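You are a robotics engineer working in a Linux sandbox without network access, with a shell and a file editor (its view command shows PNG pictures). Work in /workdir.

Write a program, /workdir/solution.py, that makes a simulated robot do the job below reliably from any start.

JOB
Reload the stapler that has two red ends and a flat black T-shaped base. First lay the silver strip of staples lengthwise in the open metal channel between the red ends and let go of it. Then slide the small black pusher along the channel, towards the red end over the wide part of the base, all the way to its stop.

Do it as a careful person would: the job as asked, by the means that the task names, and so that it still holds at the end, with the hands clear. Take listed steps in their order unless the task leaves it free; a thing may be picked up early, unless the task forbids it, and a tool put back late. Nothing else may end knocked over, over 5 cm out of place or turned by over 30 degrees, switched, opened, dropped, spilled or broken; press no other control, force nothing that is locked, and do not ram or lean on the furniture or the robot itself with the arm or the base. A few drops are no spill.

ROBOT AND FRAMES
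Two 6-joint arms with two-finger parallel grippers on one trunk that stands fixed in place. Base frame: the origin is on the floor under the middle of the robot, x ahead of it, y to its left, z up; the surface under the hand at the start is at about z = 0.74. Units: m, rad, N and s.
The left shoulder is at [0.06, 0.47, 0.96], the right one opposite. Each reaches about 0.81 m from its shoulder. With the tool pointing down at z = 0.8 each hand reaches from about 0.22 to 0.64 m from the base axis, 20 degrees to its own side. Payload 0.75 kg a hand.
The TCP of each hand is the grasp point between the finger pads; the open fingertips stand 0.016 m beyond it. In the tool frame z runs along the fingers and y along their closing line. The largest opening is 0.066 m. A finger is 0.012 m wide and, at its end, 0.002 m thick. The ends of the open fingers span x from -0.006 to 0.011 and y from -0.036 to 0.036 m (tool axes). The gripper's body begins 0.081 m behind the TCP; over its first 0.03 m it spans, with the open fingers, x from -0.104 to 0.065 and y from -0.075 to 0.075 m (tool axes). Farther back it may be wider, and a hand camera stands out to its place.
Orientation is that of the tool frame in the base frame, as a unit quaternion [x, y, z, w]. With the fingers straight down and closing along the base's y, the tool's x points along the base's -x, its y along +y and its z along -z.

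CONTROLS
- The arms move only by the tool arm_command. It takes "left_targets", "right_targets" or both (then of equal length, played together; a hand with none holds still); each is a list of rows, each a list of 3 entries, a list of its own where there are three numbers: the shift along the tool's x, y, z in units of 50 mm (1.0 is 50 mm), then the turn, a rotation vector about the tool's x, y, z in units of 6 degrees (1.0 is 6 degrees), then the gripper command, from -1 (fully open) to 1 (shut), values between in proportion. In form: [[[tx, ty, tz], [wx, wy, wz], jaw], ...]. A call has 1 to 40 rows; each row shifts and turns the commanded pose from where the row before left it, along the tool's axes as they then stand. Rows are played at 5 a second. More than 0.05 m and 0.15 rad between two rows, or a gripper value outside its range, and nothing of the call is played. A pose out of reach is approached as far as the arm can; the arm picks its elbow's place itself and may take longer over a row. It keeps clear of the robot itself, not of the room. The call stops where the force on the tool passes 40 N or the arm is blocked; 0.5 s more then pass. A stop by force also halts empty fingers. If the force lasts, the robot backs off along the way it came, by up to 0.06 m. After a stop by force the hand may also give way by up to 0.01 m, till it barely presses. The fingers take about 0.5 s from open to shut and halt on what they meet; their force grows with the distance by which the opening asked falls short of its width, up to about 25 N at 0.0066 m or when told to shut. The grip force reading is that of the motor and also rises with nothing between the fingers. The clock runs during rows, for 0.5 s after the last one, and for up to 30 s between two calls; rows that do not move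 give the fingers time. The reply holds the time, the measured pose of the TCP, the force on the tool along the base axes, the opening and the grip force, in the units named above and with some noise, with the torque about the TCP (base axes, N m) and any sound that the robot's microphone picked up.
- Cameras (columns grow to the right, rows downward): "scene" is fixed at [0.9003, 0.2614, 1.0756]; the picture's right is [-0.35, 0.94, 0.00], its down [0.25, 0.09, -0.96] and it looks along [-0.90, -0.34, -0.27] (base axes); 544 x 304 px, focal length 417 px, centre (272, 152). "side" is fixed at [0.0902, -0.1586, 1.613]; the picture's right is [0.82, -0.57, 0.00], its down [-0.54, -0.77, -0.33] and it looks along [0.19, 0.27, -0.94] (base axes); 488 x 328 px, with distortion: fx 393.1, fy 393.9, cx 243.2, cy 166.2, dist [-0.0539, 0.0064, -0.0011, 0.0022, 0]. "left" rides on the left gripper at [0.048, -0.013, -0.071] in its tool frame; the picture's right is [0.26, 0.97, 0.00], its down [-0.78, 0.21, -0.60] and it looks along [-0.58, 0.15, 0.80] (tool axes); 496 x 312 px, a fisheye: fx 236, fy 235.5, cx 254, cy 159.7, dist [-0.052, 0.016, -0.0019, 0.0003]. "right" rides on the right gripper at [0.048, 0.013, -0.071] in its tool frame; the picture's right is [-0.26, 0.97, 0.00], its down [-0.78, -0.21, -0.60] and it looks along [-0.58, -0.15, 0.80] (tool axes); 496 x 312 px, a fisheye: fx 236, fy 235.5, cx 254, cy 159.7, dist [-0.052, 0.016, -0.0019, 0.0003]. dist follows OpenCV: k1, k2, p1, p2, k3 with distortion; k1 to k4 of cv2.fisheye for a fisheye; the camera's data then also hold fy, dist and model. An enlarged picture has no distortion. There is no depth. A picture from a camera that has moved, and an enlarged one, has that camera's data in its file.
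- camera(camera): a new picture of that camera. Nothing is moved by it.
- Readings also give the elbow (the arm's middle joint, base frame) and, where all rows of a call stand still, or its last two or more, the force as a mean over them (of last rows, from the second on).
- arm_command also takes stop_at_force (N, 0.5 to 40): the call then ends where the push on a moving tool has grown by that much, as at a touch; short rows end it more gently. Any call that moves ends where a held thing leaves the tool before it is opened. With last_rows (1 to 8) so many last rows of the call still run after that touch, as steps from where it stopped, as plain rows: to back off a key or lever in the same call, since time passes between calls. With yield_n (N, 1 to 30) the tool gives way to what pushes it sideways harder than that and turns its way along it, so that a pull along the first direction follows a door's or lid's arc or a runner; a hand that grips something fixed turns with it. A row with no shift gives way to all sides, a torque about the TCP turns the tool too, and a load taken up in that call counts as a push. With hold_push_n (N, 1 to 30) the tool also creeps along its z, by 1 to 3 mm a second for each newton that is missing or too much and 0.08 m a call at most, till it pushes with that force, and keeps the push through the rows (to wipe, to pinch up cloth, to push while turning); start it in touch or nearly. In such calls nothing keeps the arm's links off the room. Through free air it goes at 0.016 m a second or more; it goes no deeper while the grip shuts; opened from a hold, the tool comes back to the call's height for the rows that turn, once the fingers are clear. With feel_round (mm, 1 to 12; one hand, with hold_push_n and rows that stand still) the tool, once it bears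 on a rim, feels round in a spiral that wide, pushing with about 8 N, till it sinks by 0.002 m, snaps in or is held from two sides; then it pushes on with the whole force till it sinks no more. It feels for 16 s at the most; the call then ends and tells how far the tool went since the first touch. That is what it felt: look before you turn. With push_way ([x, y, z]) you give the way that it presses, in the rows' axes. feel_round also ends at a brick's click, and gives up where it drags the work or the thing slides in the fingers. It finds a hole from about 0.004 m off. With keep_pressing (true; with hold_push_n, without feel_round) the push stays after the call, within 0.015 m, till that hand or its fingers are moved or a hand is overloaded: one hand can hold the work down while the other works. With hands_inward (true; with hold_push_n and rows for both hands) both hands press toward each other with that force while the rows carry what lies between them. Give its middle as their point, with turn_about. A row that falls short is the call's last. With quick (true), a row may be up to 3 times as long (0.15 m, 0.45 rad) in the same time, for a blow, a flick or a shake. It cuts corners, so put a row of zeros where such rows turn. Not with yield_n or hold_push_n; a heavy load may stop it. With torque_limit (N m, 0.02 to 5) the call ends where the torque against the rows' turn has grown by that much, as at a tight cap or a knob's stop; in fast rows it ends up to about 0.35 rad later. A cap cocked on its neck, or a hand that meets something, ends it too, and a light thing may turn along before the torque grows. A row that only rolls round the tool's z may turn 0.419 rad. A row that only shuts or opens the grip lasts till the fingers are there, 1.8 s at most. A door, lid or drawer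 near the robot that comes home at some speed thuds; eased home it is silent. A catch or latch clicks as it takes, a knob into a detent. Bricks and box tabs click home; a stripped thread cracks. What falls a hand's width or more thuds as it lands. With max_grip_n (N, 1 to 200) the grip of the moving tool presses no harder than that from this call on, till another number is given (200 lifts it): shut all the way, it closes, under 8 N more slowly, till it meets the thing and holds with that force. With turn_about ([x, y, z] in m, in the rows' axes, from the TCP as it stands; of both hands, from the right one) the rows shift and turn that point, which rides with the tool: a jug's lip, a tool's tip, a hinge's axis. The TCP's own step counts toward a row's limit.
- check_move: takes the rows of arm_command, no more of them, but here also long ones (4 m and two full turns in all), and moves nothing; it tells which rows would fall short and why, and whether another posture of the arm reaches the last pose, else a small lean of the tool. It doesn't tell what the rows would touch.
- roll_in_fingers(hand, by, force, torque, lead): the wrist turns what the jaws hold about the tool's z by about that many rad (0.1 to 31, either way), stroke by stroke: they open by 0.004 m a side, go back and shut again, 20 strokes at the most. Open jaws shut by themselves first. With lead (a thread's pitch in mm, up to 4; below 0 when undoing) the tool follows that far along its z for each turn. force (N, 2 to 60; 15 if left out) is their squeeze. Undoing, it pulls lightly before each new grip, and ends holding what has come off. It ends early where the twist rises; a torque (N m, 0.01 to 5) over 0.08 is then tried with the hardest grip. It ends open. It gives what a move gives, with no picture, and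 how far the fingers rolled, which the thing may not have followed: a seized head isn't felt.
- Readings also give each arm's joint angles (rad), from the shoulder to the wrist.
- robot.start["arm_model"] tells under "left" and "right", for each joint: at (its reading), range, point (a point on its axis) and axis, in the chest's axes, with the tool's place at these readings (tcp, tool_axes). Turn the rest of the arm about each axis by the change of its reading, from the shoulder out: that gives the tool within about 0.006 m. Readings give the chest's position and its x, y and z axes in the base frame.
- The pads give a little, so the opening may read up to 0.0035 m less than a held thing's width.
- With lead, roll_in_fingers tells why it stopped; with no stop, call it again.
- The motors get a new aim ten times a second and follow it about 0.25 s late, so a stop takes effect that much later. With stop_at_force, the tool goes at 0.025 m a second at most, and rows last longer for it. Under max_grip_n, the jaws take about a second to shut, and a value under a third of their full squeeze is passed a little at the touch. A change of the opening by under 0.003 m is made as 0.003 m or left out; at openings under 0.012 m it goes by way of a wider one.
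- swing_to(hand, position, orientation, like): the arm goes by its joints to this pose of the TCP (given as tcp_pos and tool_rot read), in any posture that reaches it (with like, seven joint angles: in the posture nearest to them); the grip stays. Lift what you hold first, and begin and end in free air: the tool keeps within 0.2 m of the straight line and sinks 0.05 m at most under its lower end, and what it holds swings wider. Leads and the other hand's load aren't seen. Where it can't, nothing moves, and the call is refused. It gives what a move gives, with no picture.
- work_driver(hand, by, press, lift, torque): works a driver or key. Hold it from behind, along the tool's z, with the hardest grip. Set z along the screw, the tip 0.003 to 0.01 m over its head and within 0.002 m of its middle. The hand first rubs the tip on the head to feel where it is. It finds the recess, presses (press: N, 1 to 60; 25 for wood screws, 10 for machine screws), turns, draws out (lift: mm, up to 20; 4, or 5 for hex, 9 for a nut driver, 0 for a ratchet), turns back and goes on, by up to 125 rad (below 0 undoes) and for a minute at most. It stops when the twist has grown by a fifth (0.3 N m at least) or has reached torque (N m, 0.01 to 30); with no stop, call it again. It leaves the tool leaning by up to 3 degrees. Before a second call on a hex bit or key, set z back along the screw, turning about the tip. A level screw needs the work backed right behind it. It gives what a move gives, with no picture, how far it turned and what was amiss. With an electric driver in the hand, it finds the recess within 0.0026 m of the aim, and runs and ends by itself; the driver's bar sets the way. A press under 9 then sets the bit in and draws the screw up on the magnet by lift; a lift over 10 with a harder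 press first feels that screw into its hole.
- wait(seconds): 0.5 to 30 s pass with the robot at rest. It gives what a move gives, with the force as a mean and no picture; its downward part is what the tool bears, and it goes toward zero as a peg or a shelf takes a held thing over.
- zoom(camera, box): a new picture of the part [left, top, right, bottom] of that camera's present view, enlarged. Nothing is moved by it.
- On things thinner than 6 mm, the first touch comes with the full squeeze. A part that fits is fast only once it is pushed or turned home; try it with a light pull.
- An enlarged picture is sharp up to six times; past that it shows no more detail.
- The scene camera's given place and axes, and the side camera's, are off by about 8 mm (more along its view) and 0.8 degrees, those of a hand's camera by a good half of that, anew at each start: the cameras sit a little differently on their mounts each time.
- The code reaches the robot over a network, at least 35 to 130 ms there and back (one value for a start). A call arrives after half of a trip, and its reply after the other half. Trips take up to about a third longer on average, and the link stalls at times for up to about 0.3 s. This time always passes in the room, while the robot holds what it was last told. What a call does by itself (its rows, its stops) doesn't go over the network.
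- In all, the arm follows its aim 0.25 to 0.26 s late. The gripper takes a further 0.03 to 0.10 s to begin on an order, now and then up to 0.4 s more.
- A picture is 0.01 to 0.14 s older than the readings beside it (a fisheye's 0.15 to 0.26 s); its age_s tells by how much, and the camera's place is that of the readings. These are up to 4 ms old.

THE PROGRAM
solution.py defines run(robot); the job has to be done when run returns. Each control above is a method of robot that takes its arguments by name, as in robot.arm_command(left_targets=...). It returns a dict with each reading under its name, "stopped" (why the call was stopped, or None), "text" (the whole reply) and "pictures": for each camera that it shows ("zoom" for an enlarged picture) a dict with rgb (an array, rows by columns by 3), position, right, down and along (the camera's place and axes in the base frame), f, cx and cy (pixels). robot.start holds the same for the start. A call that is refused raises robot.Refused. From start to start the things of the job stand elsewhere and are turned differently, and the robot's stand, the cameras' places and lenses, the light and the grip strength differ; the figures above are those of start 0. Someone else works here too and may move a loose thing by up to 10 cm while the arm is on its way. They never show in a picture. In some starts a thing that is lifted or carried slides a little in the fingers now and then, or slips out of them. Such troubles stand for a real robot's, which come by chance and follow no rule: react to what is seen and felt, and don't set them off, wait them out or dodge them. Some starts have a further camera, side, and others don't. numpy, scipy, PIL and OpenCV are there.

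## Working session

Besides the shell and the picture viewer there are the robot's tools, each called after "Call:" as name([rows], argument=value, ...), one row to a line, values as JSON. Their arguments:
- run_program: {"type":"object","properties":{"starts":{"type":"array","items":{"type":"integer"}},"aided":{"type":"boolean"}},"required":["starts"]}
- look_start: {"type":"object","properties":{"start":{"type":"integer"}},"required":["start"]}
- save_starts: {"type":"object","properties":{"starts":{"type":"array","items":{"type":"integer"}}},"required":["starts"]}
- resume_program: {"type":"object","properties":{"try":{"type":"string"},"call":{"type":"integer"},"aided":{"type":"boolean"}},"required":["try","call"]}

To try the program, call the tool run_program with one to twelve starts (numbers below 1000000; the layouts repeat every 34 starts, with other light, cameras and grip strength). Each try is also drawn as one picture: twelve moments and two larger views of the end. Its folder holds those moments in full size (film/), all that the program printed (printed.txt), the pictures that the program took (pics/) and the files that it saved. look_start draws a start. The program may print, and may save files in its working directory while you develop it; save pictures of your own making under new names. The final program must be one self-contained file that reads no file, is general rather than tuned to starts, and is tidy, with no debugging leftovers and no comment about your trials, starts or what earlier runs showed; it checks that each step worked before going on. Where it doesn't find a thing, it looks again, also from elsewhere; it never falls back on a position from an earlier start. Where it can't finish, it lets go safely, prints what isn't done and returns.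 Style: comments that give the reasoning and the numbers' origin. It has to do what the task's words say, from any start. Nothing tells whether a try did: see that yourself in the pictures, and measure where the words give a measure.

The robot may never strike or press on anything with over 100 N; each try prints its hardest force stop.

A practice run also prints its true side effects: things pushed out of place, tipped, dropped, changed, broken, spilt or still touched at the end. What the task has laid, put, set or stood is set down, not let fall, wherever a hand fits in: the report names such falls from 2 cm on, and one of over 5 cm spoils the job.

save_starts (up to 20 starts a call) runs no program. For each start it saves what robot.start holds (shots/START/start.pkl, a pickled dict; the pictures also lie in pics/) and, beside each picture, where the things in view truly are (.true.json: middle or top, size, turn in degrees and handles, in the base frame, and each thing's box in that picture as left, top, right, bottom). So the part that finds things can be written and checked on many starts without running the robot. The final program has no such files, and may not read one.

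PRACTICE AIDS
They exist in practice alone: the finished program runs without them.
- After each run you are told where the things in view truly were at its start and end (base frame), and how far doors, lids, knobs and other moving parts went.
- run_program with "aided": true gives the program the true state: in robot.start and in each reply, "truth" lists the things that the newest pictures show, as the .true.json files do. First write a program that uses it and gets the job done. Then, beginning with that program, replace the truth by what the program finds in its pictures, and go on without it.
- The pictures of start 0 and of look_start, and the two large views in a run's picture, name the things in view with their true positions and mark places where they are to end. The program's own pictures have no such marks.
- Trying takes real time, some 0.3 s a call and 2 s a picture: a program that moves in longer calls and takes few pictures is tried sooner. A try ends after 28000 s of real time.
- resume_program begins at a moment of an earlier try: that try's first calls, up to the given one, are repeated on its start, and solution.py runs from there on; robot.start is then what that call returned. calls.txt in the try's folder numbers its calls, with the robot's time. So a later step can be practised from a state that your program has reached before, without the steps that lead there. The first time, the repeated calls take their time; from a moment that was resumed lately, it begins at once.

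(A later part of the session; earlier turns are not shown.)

Call:
run_program(starts=[1020,1021,1022,1023,1024,1025,1026,1027,1028,1029,1030,1031])

```text
start 1020: the program ran to its end; ended at 111 s after 72 calls; force stops 0; side effects: none; picture: runs/024_start1020/film.png
truly, at the start (base frame, m): staple strip middle [0.303, 0.213, 0.744], turned -52.0 degrees; booklet stapler staple channel top [0.34, -0.08, 0.776], turned -180.0 degrees; booklet stapler staple pusher middle [0.34, -0.15, 0.793], slid to 0.0 (shut 0.0, open 0.046); rubber stamp middle [0.5, -0.27, 0.753], turned -90.0 degrees; booklet stapler arm middle [0.34, -0.01, 0.785], turned to -0.0 degrees (shut 0.0, open 5.0); rubber stamp middle [0.44, -0.34, 0.753], turned -84.0 degrees; booklet stapler middle [0.34, -0.05, 0.765], turned -180.0 degrees; ink cube middle [0.54, 0.12, 0.755], turned -100.0 degrees; open ink pad middle [0.62, -0.32, 0.747], turned -90.0 degrees; gift tag middle [0.633, -0.19, 0.741], turned -85.0 degrees; card blank middle [0.46, 0.26, 0.741], turned -91.0 degrees; gift tag middle [0.633, -0.1, 0.741], turned -94.0 degrees; envelope middle [0.46, -0.49, 0.741], turned -88.0 degrees; card scrap middle [0.64, -0.45, 0.741], turned -105.0 degrees; eyelet press lever middle [0.821, -0.12, 0.941], turned to -0.0 degrees (shut 0.0, open 46.0); card blank middle [0.46, 0.42, 0.741], turned -88.0 degrees
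truly, at the end (base frame, m): staple strip middle [0.342, -0.047, 0.78], turned 0.0 degrees; booklet stapler staple channel top [0.34, -0.079, 0.776], turned 180.0 degrees; booklet stapler staple pusher middle [0.34, -0.103, 0.793], slid to 0.046 (shut 0.0, open 0.046); card blank middle [0.46, 0.42, 0.741], turned -88.0 degrees; rubber stamp middle [0.44, -0.34, 0.753], turned -84.0 degrees; envelope middle [0.46, -0.49, 0.741], turned -88.0 degrees; card scrap middle [0.47, 0.59, 0.741], turned -80.0 degrees; card blank middle [0.46, 0.26, 0.741], turned -91.0 degrees; rubber stamp middle [0.5, -0.27, 0.753], turned -90.0 degrees; card scrap middle [0.46, 0.67, 0.742], turned -65.0 degrees; powdered card middle [0.47, -0.67, 0.741], turned -92.0 degrees; card scrap middle [0.47, 0.68, 0.741], turned -110.0 degrees; die press die lid middle [0.6, 0.626, 0.8], turned to -0.7 degrees (shut 0.0, open 115.0); die press cutting plate middle [0.6, 0.63, 0.791], slid to 0.0 (shut 0.0, open 0.28); card scrap middle [0.64, -0.45, 0.741], turned -105.0 degrees; open ink pad middle [0.62, -0.32, 0.747], turned -90.0 degrees
truly, parts that move: booklet stapler staple pusher slides from 0 (shut) to 46 (open) mm: 0 at the start, 0 to 46 on the way, 46 at the end; booklet stapler arm turns from 0 (shut) to 5 (open) degrees: -0 at the start, -0 to -0 on the way, -0 at the end; eyelet press lever turns from 0 (shut) to 46 (open) degrees: -0 at the start, -0 to -0 on the way, -0 at the end; die press die lid turns from 0 (shut) to 115 (open) degrees: -0.7 at the start, -0.7 to -0.7 on the way, -0.7 at the end; die press cutting plate slides from 0 (shut) to 280 (open) mm: 0 at the start, 0 to 0 on the way, 0 at the end; stamp platform lid turns from 0 (shut) to 168 (open) degrees: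 -0.8 at the start, -0.8 to -0.8 on the way, -0.8 at the end
Done: the strip lies in the channel and the pusher is at its stop.

start 1021: the program ran to its end; ended at 108 s after 70 calls; force stops 0; side effects: none; picture: runs/024_start1021/film.png
truly, at the start (base frame, m): staple strip middle [0.269, 0.252, 0.744], turned -58.0 degrees; booklet stapler staple channel top [0.34, -0.13, 0.776], turned -180.0 degrees; booklet stapler staple pusher middle [0.34, -0.2, 0.793], slid to 0.0 (shut 0.0, open 0.046); booklet stapler arm middle [0.34, -0.06, 0.785], turned to -0.0 degrees (shut 0.0, open 5.0); rubber stamp middle [0.5, -0.32, 0.753], turned -90.0 degrees; rubber stamp middle [0.44, -0.39, 0.753], turned -84.0 degrees; booklet stapler middle [0.34, -0.1, 0.765], turned -180.0 degrees; ink cube middle [0.54, 0.07, 0.755], turned -100.0 degrees; card blank middle [0.46, 0.21, 0.741], turned -91.0 degrees; gift tag middle [0.633, -0.24, 0.741], turned -85.0 degrees; open ink pad middle [0.62, -0.37, 0.747], turned -90.0 degrees; gift tag middle [0.633, -0.15, 0.741], turned -94.0 degrees; envelope middle [0.46, -0.54, 0.741], turned -88.0 degrees; card blank middle [0.46, 0.37, 0.741], turned -88.0 degrees; card blank middle [0.62, 0.25, 0.741], turned -91.0 degrees; stamp platform lid middle [0.702, 0.04, 0.762], turned to -0.8 degrees (shut 0.0, open 168.0)
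truly, at the end (base frame, m): staple strip middle [0.342, -0.098, 0.78], turned 0.0 degrees; booklet stapler staple channel top [0.34, -0.13, 0.776], turned -180.0 degrees; booklet stapler staple pusher middle [0.34, -0.154, 0.793], slid to 0.046 (shut 0.0, open 0.046); rubber stamp middle [0.44, -0.39, 0.753], turned -84.0 degrees; card blank middle [0.46, 0.37, 0.741], turned -88.0 degrees; envelope middle [0.46, -0.54, 0.741], turned -88.0 degrees; card scrap middle [0.47, 0.54, 0.741], turned -80.0 degrees; rubber stamp middle [0.5, -0.32, 0.753], turned -90.0 degrees; card scrap middle [0.46, 0.62, 0.742], turned -65.0 degrees; card scrap middle [0.47, 0.63, 0.741], turned -110.0 degrees; die press die lid middle [0.6, 0.576, 0.8], turned to -0.7 degrees (shut 0.0, open 115.0); die press cutting plate middle [0.6, 0.58, 0.791], slid to 0.0 (shut 0.0, open 0.28); card blank middle [0.46, 0.21, 0.741], turned -91.0 degrees; open ink pad middle [0.62, -0.37, 0.747], turned -90.0 degrees; powdered card middle [0.47, -0.72, 0.741], turned -92.0 degrees; card scrap middle [0.64, -0.5, 0.741], turned -105.0 degrees
truly, parts that move: booklet stapler staple pusher slides from 0 (shut) to 46 (open) mm: 0 at the start, 0 to 46 on the way, 46 at the end; booklet stapler arm turns from 0 (shut) to 5 (open) degrees: -0 at the start, -0 to -0 on the way, -0 at the end; stamp platform lid turns from 0 (shut) to 168 (open) degrees: -0.8 at the start, -0.8 to -0.8 on the way, -0.8 at the end; die press die lid turns from 0 (shut) to 115 (open) degrees: -0.7 at the start, -0.7 to -0.7 on the way, -0.7 at the end; die press cutting plate slides from 0 (shut) to 280 (open) mm: 0 at the start, 0 to 0 on the way, 0 at the end
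Done: the strip lies in the channel and the pusher is at its stop.

start 1022: the program ran to its end; ended at 108 s after 61 calls; force stops 0; side effects: none; picture: runs/024_start1022/film.png
truly, at the start (base frame, m): staple strip middle [0.398, 0.315, 0.744], turned 175.0 degrees; booklet stapler staple channel top [0.39, -0.08, 0.776], turned -180.0 degrees; booklet stapler staple pusher middle [0.39, -0.15, 0.793], slid to 0.0 (shut 0.0, open 0.046); booklet stapler arm middle [0.39, -0.01, 0.785], turned to -0.0 degrees (shut 0.0, open 5.0); booklet stapler middle [0.39, -0.05, 0.765], turned -180.0 degrees; card blank middle [0.51, 0.26, 0.741], turned -91.0 degrees; rubber stamp middle [0.49, -0.34, 0.753], turned -84.0 degrees; ink cube middle [0.59, 0.12, 0.755], turned -100.0 degrees; rubber stamp middle [0.55, -0.27, 0.753], turned -90.0 degrees
truly, at the end (base frame, m): staple strip middle [0.389, -0.048, 0.78], turned 180.0 degrees; booklet stapler staple channel top [0.39, -0.08, 0.776], turned 180.0 degrees; booklet stapler staple pusher middle [0.39, -0.104, 0.793], slid to 0.046 (shut 0.0, open 0.046); rubber stamp middle [0.49, -0.34, 0.753], turned -84.0 degrees; card blank middle [0.51, 0.42, 0.741], turned -88.0 degrees; envelope middle [0.51, -0.49, 0.741], turned -88.0 degrees; card scrap middle [0.52, 0.59, 0.741], turned -80.0 degrees; card blank middle [0.51, 0.26, 0.741], turned -91.0 degrees; rubber stamp middle [0.55, -0.27, 0.753], turned -90.0 degrees; card scrap middle [0.51, 0.67, 0.742], turned -65.0 degrees; powdered card middle [0.52, -0.67, 0.741], turned -92.0 degrees; card scrap middle [0.52, 0.68, 0.741], turned -110.0 degrees; die press die lid middle [0.65, 0.626, 0.8], turned to -0.7 degrees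 (shut 0.0, open 115.0); die press cutting plate middle [0.65, 0.63, 0.791], slid to 0.0 (shut 0.0, open 0.28); open ink pad middle [0.67, -0.32, 0.747], turned -90.0 degrees; card scrap middle [0.69, -0.45, 0.741], turned -105.0 degrees
truly, parts that move: booklet stapler staple pusher slides from 0 (shut) to 46 (open) mm: 0 at the start, 0 to 46 on the way, 46 at the end; booklet stapler arm turns from 0 (shut) to 5 (open) degrees: -0 at the start, -0 to -0 on the way, -0 at the end; die press die lid turns from 0 (shut) to 115 (open) degrees: -0.7 at the start, -0.7 to -0.7 on the way, -0.7 at the end; die press cutting plate slides from 0 (shut) to 280 (open) mm: 0 at the start, 0 to 0 on the way, 0 at the end; stamp platform lid turns from 0 (shut) to 168 (open) degrees: -0.8 at the start, -0.8 to -0.8 on the way, -0.8 at the end
Done: the strip lies in the channel and the pusher is at its stop.

start 1023: the program ran to its end; ended at 107 s after 58 calls; force stops 0; side effects: none; picture: runs/024_start1023/film.png
truly, at the start (base frame, m): staple strip middle [0.358, 0.228, 0.744], turned -141.0 degrees; booklet stapler staple channel top [0.39, -0.08, 0.776], turned 180.0 degrees; booklet stapler staple pusher middle [0.39, -0.15, 0.793], slid to 0.0 (shut 0.0, open 0.046); booklet stapler arm middle [0.39, -0.01, 0.785], turned to -0.0 degrees (shut 0.0, open 5.0); booklet stapler middle [0.39, -0.05, 0.765], turned 180.0 degrees; rubber stamp middle [0.49, -0.34, 0.753], turned -84.0 degrees; rubber stamp middle [0.55, -0.27, 0.753], turned -90.0 degrees; card blank middle [0.51, 0.26, 0.741], turned -91.0 degrees; ink cube middle [0.59, 0.12, 0.755], turned -100.0 degrees; gift tag middle [0.683, -0.19, 0.741], turned -85.0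 degrees; open ink pad middle [0.67, -0.32, 0.747], turned -90.0 degrees; envelope middle [0.51, -0.49, 0.741], turned -88.0 degrees; gift tag middle [0.683, -0.1, 0.741], turned -94.0 degrees; card blank middle [0.51, 0.42, 0.741], turned -88.0 degrees
truly, at the end (base frame, m): staple strip middle [0.391, -0.048, 0.78], turned 0.0 degrees; booklet stapler staple channel top [0.39, -0.08, 0.776], turned 180.0 degrees; booklet stapler staple pusher middle [0.39, -0.104, 0.793], slid to 0.046 (shut 0.0, open 0.046); rubber stamp middle [0.49, -0.34, 0.753], turned -84.0 degrees; card blank middle [0.51, 0.42, 0.741], turned -88.0 degrees; envelope middle [0.51, -0.49, 0.741], turned -88.0 degrees; card scrap middle [0.52, 0.59, 0.741], turned -80.0 degrees; card blank middle [0.51, 0.26, 0.741], turned -91.0 degrees; rubber stamp middle [0.55, -0.27, 0.753], turned -90.0 degrees; card scrap middle [0.51, 0.67, 0.742], turned -65.0 degrees; powdered card middle [0.52, -0.67, 0.741], turned -92.0 degrees; card scrap middle [0.52, 0.68, 0.741], turned -110.0 degrees; die press die lid middle [0.65, 0.626, 0.8], turned to -0.7 degrees (shut 0.0, open 115.0); die press cutting plate middle [0.65, 0.63, 0.791], slid to 0.0 (shut 0.0, open 0.28); open ink pad middle [0.67, -0.32, 0.747], turned -90.0 degrees; card scrap middle [0.69, -0.45, 0.741], turned -105.0 degrees
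truly, parts that move: booklet stapler staple pusher slides from 0 (shut) to 46 (open) mm: 0 at the start, 0 to 46 on the way, 46 at the end; booklet stapler arm turns from 0 (shut) to 5 (open) degrees: -0 at the start, -0 to -0 on the way, -0 at the end; die press die lid turns from 0 (shut) to 115 (open) degrees: -0.7 at the start, -0.7 to -0.7 on the way, -0.7 at the end; die press cutting plate slides from 0 (shut) to 280 (open) mm: 0 at the start, 0 to 0 on the way, 0 at the end; stamp platform lid turns from 0 (shut) to 168 (open) degrees: -0.8 at the start, -0.8 to -0.8 on the way, -0.8 at the end
Done: the strip lies in the channel and the pusher is at its stop.

start 1024: the program ran to its end; ended at 110 s after 69 calls; force stops 0; side effects: none; picture: runs/024_start1024/film.png
truly, at the start (base frame, m): staple strip middle [0.261, 0.152, 0.744], turned 129.0 degrees; booklet stapler staple channel top [0.34, -0.13, 0.776], turned -180.0 degrees; booklet stapler staple pusher middle [0.34, -0.2, 0.793], slid to 0.0 (shut 0.0, open 0.046); rubber stamp middle [0.44, -0.39, 0.753], turned -84.0 degrees; booklet stapler arm middle [0.34, -0.06, 0.785], turned to -0.0 degrees (shut 0.0, open 5.0); rubber stamp middle [0.5, -0.32, 0.753], turned -90.0 degrees; booklet stapler middle [0.34, -0.1, 0.765], turned -180.0 degrees; ink cube middle [0.54, 0.07, 0.755], turned -100.0 degrees; card blank middle [0.46, 0.21, 0.741], turned -91.0 degrees; envelope middle [0.46, -0.54, 0.741], turned -88.0 degrees; open ink pad middle [0.62, -0.37, 0.747], turned -90.0 degrees; gift tag middle [0.633, -0.24, 0.741], turned -85.0 degrees; card scrap middle [0.64, -0.5, 0.741], turned -105.0 degrees; gift tag middle [0.633, -0.15, 0.741], turned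 -94.0 degrees; card blank middle [0.46, 0.37, 0.741], turned -88.0 degrees; card blank middle [0.62, 0.25, 0.741], turned -91.0 degrees
truly, at the end (base frame, m): staple strip middle [0.342, -0.096, 0.78], turned 180.0 degrees; booklet stapler staple channel top [0.34, -0.128, 0.776], turned 180.0 degrees; booklet stapler staple pusher middle [0.34, -0.152, 0.793], slid to 0.046 (shut 0.0, open 0.046); rubber stamp middle [0.44, -0.39, 0.753], turned -84.0 degrees; card blank middle [0.46, 0.37, 0.741], turned -88.0 degrees; envelope middle [0.46, -0.54, 0.741], turned -88.0 degrees; card scrap middle [0.47, 0.54, 0.741], turned -80.0 degrees; rubber stamp middle [0.5, -0.32, 0.753], turned -90.0 degrees; card scrap middle [0.46, 0.62, 0.742], turned -65.0 degrees; card scrap middle [0.47, 0.63, 0.741], turned -110.0 degrees; die press die lid middle [0.6, 0.576, 0.8], turned to -0.7 degrees (shut 0.0, open 115.0); die press cutting plate middle [0.6, 0.58, 0.791], slid to 0.0 (shut 0.0, open 0.28); card blank middle [0.46, 0.21, 0.741], turned -91.0 degrees; open ink pad middle [0.62, -0.37, 0.747], turned -90.0 degrees; powdered card middle [0.47, -0.72, 0.741], turned -92.0 degrees; card scrap middle [0.64, -0.5, 0.741], turned -105.0 degrees
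truly, parts that move: booklet stapler staple pusher slides from 0 (shut) to 46 (open) mm: 0 at the start, 0 to 46 on the way, 46 at the end; booklet stapler arm turns from 0 (shut) to 5 (open) degrees: -0 at the start, -0 to -0 on the way, -0 at the end; die press die lid turns from 0 (shut) to 115 (open) degrees: -0.7 at the start, -0.7 to -0.7 on the way, -0.7 at the end; die press cutting plate slides from 0 (shut) to 280 (open) mm: 0 at the start, 0 to 0 on the way, 0 at the end; stamp platform lid turns from 0 (shut) to 168 (open) degrees: -0.8 at the start, -0.8 to -0.8 on the way, -0.8 at the end
Done: the strip lies in the channel and the pusher is at its stop.

start 1025: the program ran to its end; ended at 174 s after 109 calls; force stops 0; side effects: none; picture: runs/024_start1025/film.png
truly, at the start (base frame, m): staple strip middle [0.321, 0.395, 0.744], turned -173.0 degrees; booklet stapler staple channel top [0.34, -0.03, 0.776], turned 180.0 degrees; booklet stapler staple pusher middle [0.34, -0.1, 0.793], slid to 0.0 (shut 0.0, open 0.046); booklet stapler arm middle [0.34, 0.04, 0.785], turned to -0.0 degrees (shut 0.0, open 5.0); rubber stamp middle [0.5, -0.22, 0.753], turned -90.0 degrees; booklet stapler middle [0.34, 0.0, 0.765], turned 180.0 degrees; rubber stamp middle [0.44, -0.29, 0.753], turned -84.0 degrees; card blank middle [0.46, 0.31, 0.741], turned -91.0 degrees; gift tag middle [0.633, -0.14, 0.741], turned -85.0 degrees; gift tag middle [0.633, -0.05, 0.741], turned -94.0 degrees; ink cube middle [0.54, 0.17, 0.755], turned -100.0 degrees; open ink pad middle [0.62, -0.27, 0.747], turned -90.0 degrees; card blank middle [0.46, 0.47, 0.741], turned -88.0 degrees; envelope middle [0.46, -0.44, 0.741], turned -88.0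 degrees; card blank middle [0.62, 0.35, 0.741], turned -91.0 degrees; eyelet press lever middle [0.821, -0.07, 0.941], turned to -0.0 degrees (shut 0.0, open 46.0)
truly, at the end (base frame, m): staple strip middle [0.339, 0.003, 0.78], turned 180.0 degrees; booklet stapler staple channel top [0.339, -0.029, 0.776], turned 180.0 degrees; booklet stapler staple pusher middle [0.339, -0.053, 0.793], slid to 0.046 (shut 0.0, open 0.046); envelope middle [0.46, -0.44, 0.741], turned -88.0 degrees; card blank middle [0.46, 0.47, 0.741], turned -88.0 degrees; rubber stamp middle [0.44, -0.29, 0.753], turned -84.0 degrees; card blank middle [0.46, 0.31, 0.741], turned -91.0 degrees; powdered card middle [0.47, -0.62, 0.741], turned -92.0 degrees; card scrap middle [0.47, 0.64, 0.741], turned -80.0 degrees; rubber stamp middle [0.5, -0.22, 0.753], turned -90.0 degrees; card scrap middle [0.46, 0.72, 0.742], turned -65.0 degrees; card blank middle [0.62, 0.35, 0.741], turned -91.0 degrees; card scrap middle [0.64, -0.4, 0.741], turned -105.0 degrees; card scrap middle [0.47, 0.73, 0.741], turned -110.0 degrees; die press die lid middle [0.6, 0.676, 0.8], turned to -0.7 degrees (shut 0.0, open 115.0); die press cutting plate middle [0.6, 0.68, 0.791], slid to 0.0 (shut 0.0, open 0.28)
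truly, parts that move: booklet stapler staple pusher slides from 0 (shut) to 46 (open) mm: 0 at the start, 0 to 46 on the way, 46 at the end; booklet stapler arm turns from 0 (shut) to 5 (open) degrees: -0 at the start, -0 to 0.1 on the way, -0 at the end; eyelet press lever turns from 0 (shut) to 46 (open) degrees: -0 at the start, -0 to -0 on the way, -0 at the end; die press die lid turns from 0 (shut) to 115 (open) degrees: -0.7 at the start, -0.7 to -0.7 on the way, -0.7 at the end; die press cutting plate slides from 0 (shut) to 280 (open) mm: 0 at the start, 0 to 0 on the way, 0 at the end; stamp platform lid turns from 0 (shut) to 168 (open) degrees: -0.8 at the start, -0.8 to -0.8 on the way, -0.8 at the end
Setback: the strip is not where it was
Done: the strip lies in the channel and the pusher is at its stop.

start 1026: the program ran to its end; ended at 206 s after 133 calls; force stops 0; side effects: none; picture: runs/024_start1026/film.png
truly, at the start (base frame, m): staple strip middle [0.289, 0.188, 0.744], turned -95.0 degrees; booklet stapler staple channel top [0.34, -0.03, 0.776], turned 180.0 degrees; booklet stapler staple pusher middle [0.34, -0.1, 0.793], slid to 0.0 (shut 0.0, open 0.046); booklet stapler arm middle [0.34, 0.04, 0.785], turned to -0.0 degrees (shut 0.0, open 5.0); booklet stapler middle [0.34, 0.0, 0.765], turned 180.0 degrees; ink cube middle [0.54, 0.17, 0.755], turned -100.0 degrees; card blank middle [0.46, 0.31, 0.741], turned -91.0 degrees; rubber stamp middle [0.44, -0.29, 0.753], turned -84.0 degrees; rubber stamp middle [0.5, -0.22, 0.753], turned -90.0 degrees
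truly, at the end (base frame, m): staple strip middle [0.34, 0.002, 0.78], turned 180.0 degrees; booklet stapler staple channel top [0.34, -0.03, 0.776], turned 180.0 degrees; booklet stapler staple pusher middle [0.34, -0.054, 0.793], slid to 0.046 (shut 0.0, open 0.046); envelope middle [0.46, -0.44, 0.741], turned -88.0 degrees; card blank middle [0.46, 0.47, 0.741], turned -88.0 degrees; rubber stamp middle [0.44, -0.29, 0.753], turned -84.0 degrees; card blank middle [0.46, 0.31, 0.741], turned -91.0 degrees; powdered card middle [0.47, -0.62, 0.741], turned -92.0 degrees; card scrap middle [0.47, 0.64, 0.741], turned -80.0 degrees; rubber stamp middle [0.5, -0.22, 0.753], turned -90.0 degrees; card scrap middle [0.46, 0.72, 0.742], turned -65.0 degrees; card blank middle [0.62, 0.35, 0.741], turned -91.0 degrees; card scrap middle [0.47, 0.73, 0.741], turned -110.0 degrees; card scrap middle [0.64, -0.4, 0.741], turned -105.0 degrees; die press die lid middle [0.6, 0.676, 0.8], turned to -0.7 degrees (shut 0.0, open 115.0); die press cutting plate middle [0.6, 0.68, 0.791], slid to 0.0 (shut 0.0, open 0.28)
truly, parts that move: booklet stapler staple pusher slides from 0 (shut) to 46 (open) mm: 0 at the start, 0 to 46 on the way, 46 at the end; booklet stapler arm turns from 0 (shut) to 5 (open) degrees: -0 at the start, -0 to -0 on the way, -0 at the end; die press die lid turns from 0 (shut) to 115 (open) degrees: -0.7 at the start, -0.7 to -0.7 on the way, -0.7 at the end; die press cutting plate slides from 0 (shut) to 280 (open) mm: 0 at the start, 0 to 0 on the way, 0 at the end; stamp platform lid turns from 0 (shut) to 168 (open) degrees: -0.8 at the start, -0.8 to -0.8 on the way, -0.8 at the end
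Setback: the strip is not where it was
Done: the strip lies in the channel and the pusher is at its stop.

start 1027: the program ran to its end; ended at 108 s after 61 calls; force stops 0; side effects: none; picture: runs/024_start1027/film.png
truly, at the start (base frame, m): staple strip middle [0.316, 0.316, 0.744], turned -86.0 degrees; booklet stapler staple channel top [0.34, -0.08, 0.776], turned 180.0 degrees; booklet stapler staple pusher middle [0.34, -0.15, 0.793], slid to 0.0 (shut 0.0, open 0.046); booklet stapler arm middle [0.34, -0.01, 0.785], turned to -0.0 degrees (shut 0.0, open 5.0); booklet stapler middle [0.34, -0.05, 0.765], turned 180.0 degrees; rubber stamp middle [0.5, -0.27, 0.753], turned -90.0 degrees; rubber stamp middle [0.44, -0.34, 0.753], turned -84.0 degrees; card blank middle [0.46, 0.26, 0.741], turned -91.0 degrees; ink cube middle [0.54, 0.12, 0.755], turned -100.0 degrees; gift tag middle [0.633, -0.19, 0.741], turned -85.0 degrees; gift tag middle [0.633, -0.1, 0.741], turned -94.0 degrees; card blank middle [0.46, 0.42, 0.741], turned -88.0 degrees
truly, at the end (base frame, m): staple strip middle [0.341, -0.049, 0.78], turned 0.0 degrees; booklet stapler staple channel top [0.341, -0.08, 0.776], turned -180.0 degrees; booklet stapler staple pusher middle [0.341, -0.105, 0.793], slid to 0.0457 (shut 0.0, open 0.046); rubber stamp middle [0.44, -0.34, 0.753], turned -84.0 degrees; card blank middle [0.46, 0.42, 0.741], turned -88.0 degrees; envelope middle [0.46, -0.49, 0.741], turned -88.0 degrees; card scrap middle [0.47, 0.59, 0.741], turned -80.0 degrees; card blank middle [0.46, 0.26, 0.741], turned -91.0 degrees; rubber stamp middle [0.5, -0.27, 0.753], turned -90.0 degrees; card scrap middle [0.46, 0.67, 0.742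], turned -65.0 degrees; powdered card middle [0.47, -0.67, 0.741], turned -92.0 degrees; card scrap middle [0.47, 0.68, 0.741], turned -110.0 degrees; die press die lid middle [0.6, 0.626, 0.8], turned to -0.7 degrees (shut 0.0, open 115.0); die press cutting plate middle [0.6, 0.63, 0.791], slid to 0.0 (shut 0.0, open 0.28); card scrap middle [0.64, -0.45, 0.741], turned -105.0 degrees; open ink pad middle [0.62, -0.32, 0.747], turned -90.0 degrees
truly, parts that move: booklet stapler staple pusher slides from 0 (shut) to 46 (open) mm: 0 at the start, 0 to 45.7 on the way, 45.7 at the end; booklet stapler arm turns from 0 (shut) to 5 (open) degrees: -0 at the start, -0 to -0 on the way, -0 at the end; die press die lid turns from 0 (shut) to 115 (open) degrees: -0.7 at the start, -0.7 to -0.7 on the way, -0.7 at the end; die press cutting plate slides from 0 (shut) to 280 (open) mm: 0 at the start, 0 to 0 on the way, 0 at the end; die press crank turns from 0 (shut) to 360 (open) degrees: 0 at the start, 0 to 0 on the way, 0 at the end; stamp platform lid turns from 0 (shut) to 168 (open) degrees: -0.8 at the start, -0.8 to -0.8 on the way, -0.8 at the end
Done: the strip lies in the channel and the pusher is at its stop.

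start 1028: the program ran to its end; ended at 131 s after 76 calls; force stops 0; side effects: none; picture: runs/024_start1028/film.png
truly, at the start (base frame, m): staple strip middle [0.322, 0.113, 0.744], turned -118.0 degrees; booklet stapler staple channel top [0.34, -0.13, 0.776], turned -180.0 degrees; booklet stapler staple pusher middle [0.34, -0.2, 0.793], slid to 0.0 (shut 0.0, open 0.046); rubber stamp middle [0.44, -0.39, 0.753], turned -84.0 degrees; rubber stamp middle [0.5, -0.32, 0.753], turned -90.0 degrees; booklet stapler arm middle [0.34, -0.06, 0.785], turned to -0.0 degrees (shut 0.0, open 5.0); envelope middle [0.46, -0.54, 0.741], turned -88.0 degrees; booklet stapler middle [0.34, -0.1, 0.765], turned -180.0 degrees; open ink pad middle [0.62, -0.37, 0.747], turned -90.0 degrees; gift tag middle [0.633, -0.24, 0.741], turned -85.0 degrees; ink cube middle [0.54, 0.07, 0.755], turned -100.0 degrees; card scrap middle [0.64, -0.5, 0.741], turned -105.0 degrees; card blank middle [0.46, 0.21, 0.741], turned -91.0 degrees; gift tag middle [0.633, -0.15, 0.741], turned -94.0 degrees
truly, at the end (base frame, m): staple strip middle [0.342, -0.098, 0.78], turned 0.0 degrees; booklet stapler staple channel top [0.34, -0.13, 0.776], turned -180.0 degrees; booklet stapler staple pusher middle [0.34, -0.154, 0.793], slid to 0.046 (shut 0.0, open 0.046); rubber stamp middle [0.44, -0.39, 0.753], turned -84.0 degrees; envelope middle [0.46, -0.54, 0.741], turned -88.0 degrees; card blank middle [0.46, 0.37, 0.741], turned -88.0 degrees; card scrap middle [0.47, 0.54, 0.741], turned -80.0 degrees; rubber stamp middle [0.5, -0.32, 0.753], turned -90.0 degrees; card scrap middle [0.46, 0.62, 0.742], turned -65.0 degrees; card scrap middle [0.47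, 0.63, 0.741], turned -110.0 degrees; die press die lid middle [0.6, 0.576, 0.8], turned to -0.7 degrees (shut 0.0, open 115.0); die press cutting plate middle [0.6, 0.58, 0.791], slid to 0.0 (shut 0.0, open 0.28); card blank middle [0.46, 0.21, 0.741], turned -91.0 degrees; open ink pad middle [0.62, -0.37, 0.747], turned -90.0 degrees; powdered card middle [0.47, -0.72, 0.741], turned -92.0 degrees; card scrap middle [0.64, -0.5, 0.741], turned -105.0 degrees
truly, parts that move: booklet stapler staple pusher slides from 0 (shut) to 46 (open) mm: 0 at the start, 0 to 46 on the way, 46 at the end; booklet stapler arm turns from 0 (shut) to 5 (open) degrees: -0 at the start, -0 to -0 on the way, -0 at the end; die press die lid turns from 0 (shut) to 115 (open) degrees: -0.7 at the start, -0.7 to -0.7 on the way, -0.7 at the end; die press cutting plate slides from 0 (shut) to 280 (open) mm: 0 at the start, 0 to 0 on the way, 0 at the end; stamp platform lid turns from 0 (shut) to 168 (open) degrees: -0.8 at the start, -0.8 to -0.8 on the way, -0.8 at the end
Setback: the strip is not where it was
Done: the strip lies in the channel and the pusher is at its stop.

start 1029: the program ran to its end; ended at 115 s after 71 calls; force stops 0; side effects: none; picture: runs/024_start1029/film.png
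truly, at the start (base frame, m): staple strip middle [0.238, 0.239, 0.744], turned -16.0 degrees; booklet stapler staple channel top [0.34, -0.08, 0.776], turned 180.0 degrees; booklet stapler staple pusher middle [0.34, -0.15, 0.793], slid to 0.0 (shut 0.0, open 0.046); rubber stamp middle [0.44, -0.34, 0.753], turned -84.0 degrees; rubber stamp middle [0.5, -0.27, 0.753], turned -90.0 degrees; booklet stapler arm middle [0.34, -0.01, 0.785], turned to -0.0 degrees (shut 0.0, open 5.0); booklet stapler middle [0.34, -0.05, 0.765], turned 180.0 degrees; gift tag middle [0.633, -0.19, 0.741], turned -85.0 degrees; open ink pad middle [0.62, -0.32, 0.747], turned -90.0 degrees; card blank middle [0.46, 0.26, 0.741], turned -91.0 degrees; ink cube middle [0.54, 0.12, 0.755], turned -100.0 degrees; envelope middle [0.46, -0.49, 0.741], turned -88.0 degrees; gift tag middle [0.633, -0.1, 0.741], turned -94.0 degrees; card scrap middle [0.64, -0.45, 0.741], turned -105.0 degrees; card blank middle [0.46, 0.42, 0.741], turned -88.0 degrees
truly, at the end (base frame, m): staple strip middle [0.34, -0.048, 0.78], turned 0.0 degrees; booklet stapler staple channel top [0.34, -0.08, 0.776], turned 180.0 degrees; booklet stapler staple pusher middle [0.34, -0.104, 0.793], slid to 0.046 (shut 0.0, open 0.046); rubber stamp middle [0.44, -0.34, 0.753], turned -84.0 degrees; envelope middle [0.46, -0.49, 0.741], turned -88.0 degrees; card blank middle [0.46, 0.42, 0.741], turned -88.0 degrees; card scrap middle [0.47, 0.59, 0.741], turned -80.0 degrees; card blank middle [0.46, 0.26, 0.741], turned -91.0 degrees; rubber stamp middle [0.5, -0.27, 0.753], turned -90.0 degrees; card scrap middle [0.46, 0.67, 0.742], turned -65.0 degrees; powdered card middle [0.47, -0.67, 0.741],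 turned -92.0 degrees; card scrap middle [0.47, 0.68, 0.741], turned -110.0 degrees; die press die lid middle [0.6, 0.626, 0.8], turned to -0.7 degrees (shut 0.0, open 115.0); die press cutting plate middle [0.6, 0.63, 0.791], slid to 0.0 (shut 0.0, open 0.28); card scrap middle [0.64, -0.45, 0.741], turned -105.0 degrees; open ink pad middle [0.62, -0.32, 0.747], turned -90.0 degrees
truly, parts that move: booklet stapler staple pusher slides from 0 (shut) to 46 (open) mm: 0 at the start, 0 to 46 on the way, 46 at the end; booklet stapler arm turns from 0 (shut) to 5 (open) degrees: -0 at the start, -0 to -0 on the way, -0 at the end; die press die lid turns from 0 (shut) to 115 (open) degrees: -0.7 at the start, -0.7 to -0.7 on the way, -0.7 at the end; die press cutting plate slides from 0 (shut) to 280 (open) mm: 0 at the start, 0 to 0 on the way, 0 at the end; stamp platform lid turns from 0 (shut) to 168 (open) degrees: -0.8 at the start, -0.8 to -0.8 on the way, -0.8 at the end
Done: the strip lies in the channel and the pusher is at its stop.

start 1030: the program ran to its end; ended at 102 s after 58 calls; force stops 0; side effects: none; picture: runs/024_start1030/film.png
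truly, at the start (base frame, m): staple strip middle [0.28, 0.271, 0.744], turned -24.0 degrees; booklet stapler staple channel top [0.34, -0.08, 0.776], turned 180.0 degrees; booklet stapler staple pusher middle [0.34, -0.15, 0.793], slid to 0.0 (shut 0.0, open 0.046); booklet stapler arm middle [0.34, -0.01, 0.785], turned to -0.0 degrees (shut 0.0, open 5.0); booklet stapler middle [0.34, -0.05, 0.765], turned 180.0 degrees; card blank middle [0.46, 0.26, 0.741], turned -91.0 degrees; ink cube middle [0.54, 0.12, 0.755], turned -100.0 degrees; rubber stamp middle [0.44, -0.34, 0.753], turned -84.0 degrees; rubber stamp middle [0.5, -0.27, 0.753], turned -90.0 degrees; card blank middle [0.46, 0.42, 0.741], turned -88.0 degrees; card blank middle [0.62, 0.3, 0.741], turned -91.0 degrees
truly, at the end (base frame, m): staple strip middle [0.34, -0.048, 0.78], turned 0.0 degrees; booklet stapler staple channel top [0.34, -0.08, 0.776], turned 180.0 degrees; booklet stapler staple pusher middle [0.34, -0.104, 0.793], slid to 0.046 (shut 0.0, open 0.046); card blank middle [0.46, 0.42, 0.741], turned -88.0 degrees; envelope middle [0.46, -0.49, 0.741], turned -88.0 degrees; rubber stamp middle [0.44, -0.34, 0.753], turned -84.0 degrees; card scrap middle [0.47, 0.59, 0.741], turned -80.0 degrees; card blank middle [0.46, 0.26, 0.741], turned -91.0 degrees; rubber stamp middle [0.5, -0.27, 0.753], turned -90.0 degrees; card scrap middle [0.46, 0.67, 0.742], turned -65.0 degrees; powdered card middle [0.47, -0.67, 0.741], turned -92.0 degrees; card scrap middle [0.47, 0.68, 0.741], turned -110.0 degrees; die press die lid middle [0.6, 0.626, 0.8], turned to -0.7 degrees (shut 0.0, open 115.0); die press cutting plate middle [0.6, 0.63, 0.791], slid to 0.0 (shut 0.0,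 open 0.28); card scrap middle [0.64, -0.45, 0.741], turned -105.0 degrees; open ink pad middle [0.62, -0.32, 0.747], turned -90.0 degrees
truly, parts that move: booklet stapler staple pusher slides from 0 (shut) to 46 (open) mm: 0 at the start, 0 to 46 on the way, 46 at the end; booklet stapler arm turns from 0 (shut) to 5 (open) degrees: -0 at the start, -0 to -0 on the way, -0 at the end; die press die lid turns from 0 (shut) to 115 (open) degrees: -0.7 at the start, -0.7 to -0.7 on the way, -0.7 at the end; die press cutting plate slides from 0 (shut) to 280 (open) mm: 0 at the start, 0 to 0 on the way, 0 at the end; die press crank turns from 0 (shut) to 360 (open) degrees: 0 at the start, 0 to 0 on the way, 0 at the end; stamp platform lid turns from 0 (shut) to 168 (open) degrees: -0.8 at the start, -0.8 to -0.8 on the way, -0.8 at the end
Done: the strip lies in the channel and the pusher is at its stop.

start 1031: the program ran to its end; ended at 134 s after 72 calls; force stops 0; side effects: none; picture: runs/024_start1031/film.png
truly, at the start (base frame, m): staple strip middle [0.243, 0.253, 0.744], turned -57.0 degrees; booklet stapler staple channel top [0.34, -0.08, 0.776], turned 180.0 degrees; booklet stapler staple pusher middle [0.34, -0.15, 0.793], slid to 0.0 (shut 0.0, open 0.046); booklet stapler arm middle [0.34, -0.01, 0.785], turned to -0.0 degrees (shut 0.0, open 5.0); rubber stamp middle [0.5, -0.27, 0.753], turned -90.0 degrees; booklet stapler middle [0.34, -0.05, 0.765], turned 180.0 degrees; rubber stamp middle [0.44, -0.34, 0.753], turned -84.0 degrees; gift tag middle [0.633, -0.19, 0.741], turned -85.0 degrees; gift tag middle [0.633, -0.1, 0.741], turned -94.0 degrees; open ink pad middle [0.62, -0.32, 0.747], turned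 -90.0 degrees; envelope middle [0.46, -0.49, 0.741], turned -88.0 degrees; ink cube middle [0.54, 0.12, 0.755], turned -100.0 degrees; card blank middle [0.46, 0.26, 0.741], turned -91.0 degrees; card scrap middle [0.64, -0.45, 0.741], turned -105.0 degrees; eyelet press lever middle [0.821, -0.12, 0.941], turned to -0.0 degrees (shut 0.0, open 46.0)
truly, at the end (base frame, m): staple strip middle [0.34, -0.048, 0.78], turned 0.0 degrees; booklet stapler staple channel top [0.34, -0.08, 0.776], turned 180.0 degrees; booklet stapler staple pusher middle [0.34, -0.104, 0.793], slid to 0.0459 (shut 0.0, open 0.046); envelope middle [0.46, -0.49, 0.741], turned -88.0 degrees; rubber stamp middle [0.44, -0.34, 0.753], turned -84.0 degrees; card blank middle [0.46, 0.42, 0.741], turned -88.0 degrees; card scrap middle [0.47, 0.59, 0.741], turned -80.0 degrees; card blank middle [0.46, 0.26, 0.741], turned -91.0 degrees; rubber stamp middle [0.5, -0.27, 0.753], turned -90.0 degrees; powdered card middle [0.47, -0.67, 0.741], turned -92.0 degrees; card scrap middle [0.46, 0.67, 0.742], turned -65.0 degrees; card scrap middle [0.47, 0.68, 0.741], turned -110.0 degrees; die press die lid middle [0.6, 0.626, 0.8], turned to -0.7 degrees (shut 0.0, open 115.0); die press cutting plate middle [0.6, 0.63, 0.791], slid to 0.0 (shut 0.0, open 0.28); card scrap middle [0.64, -0.45, 0.741], turned -105.0 degrees; open ink pad middle [0.62, -0.32, 0.747], turned -90.0 degrees
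truly, parts that move: booklet stapler staple pusher slides from 0 (shut) to 46 (open) mm: 0 at the start, 0 to 45.9 on the way, 45.9 at the end; booklet stapler arm turns from 0 (shut) to 5 (open) degrees: -0 at the start, -0 to 0.1 on the way, -0 at the end; eyelet press lever turns from 0 (shut) to 46 (open) degrees: -0 at the start, -0 to -0 on the way, -0 at the end; die press die lid turns from 0 (shut) to 115 (open) degrees: -0.7 at the start, -0.7 to -0.7 on the way, -0.7 at the end; die press cutting plate slides from 0 (shut) to 280 (open) mm: 0 at the start, 0 to 0 on the way, 0 at the end; stamp platform lid turns from 0 (shut) to 168 (open) degrees: -0.8 at the start, -0.8 to -0.8 on the way, -0.8 at the end
Done: the strip lies in the channel and the pusher is at its stop.
```

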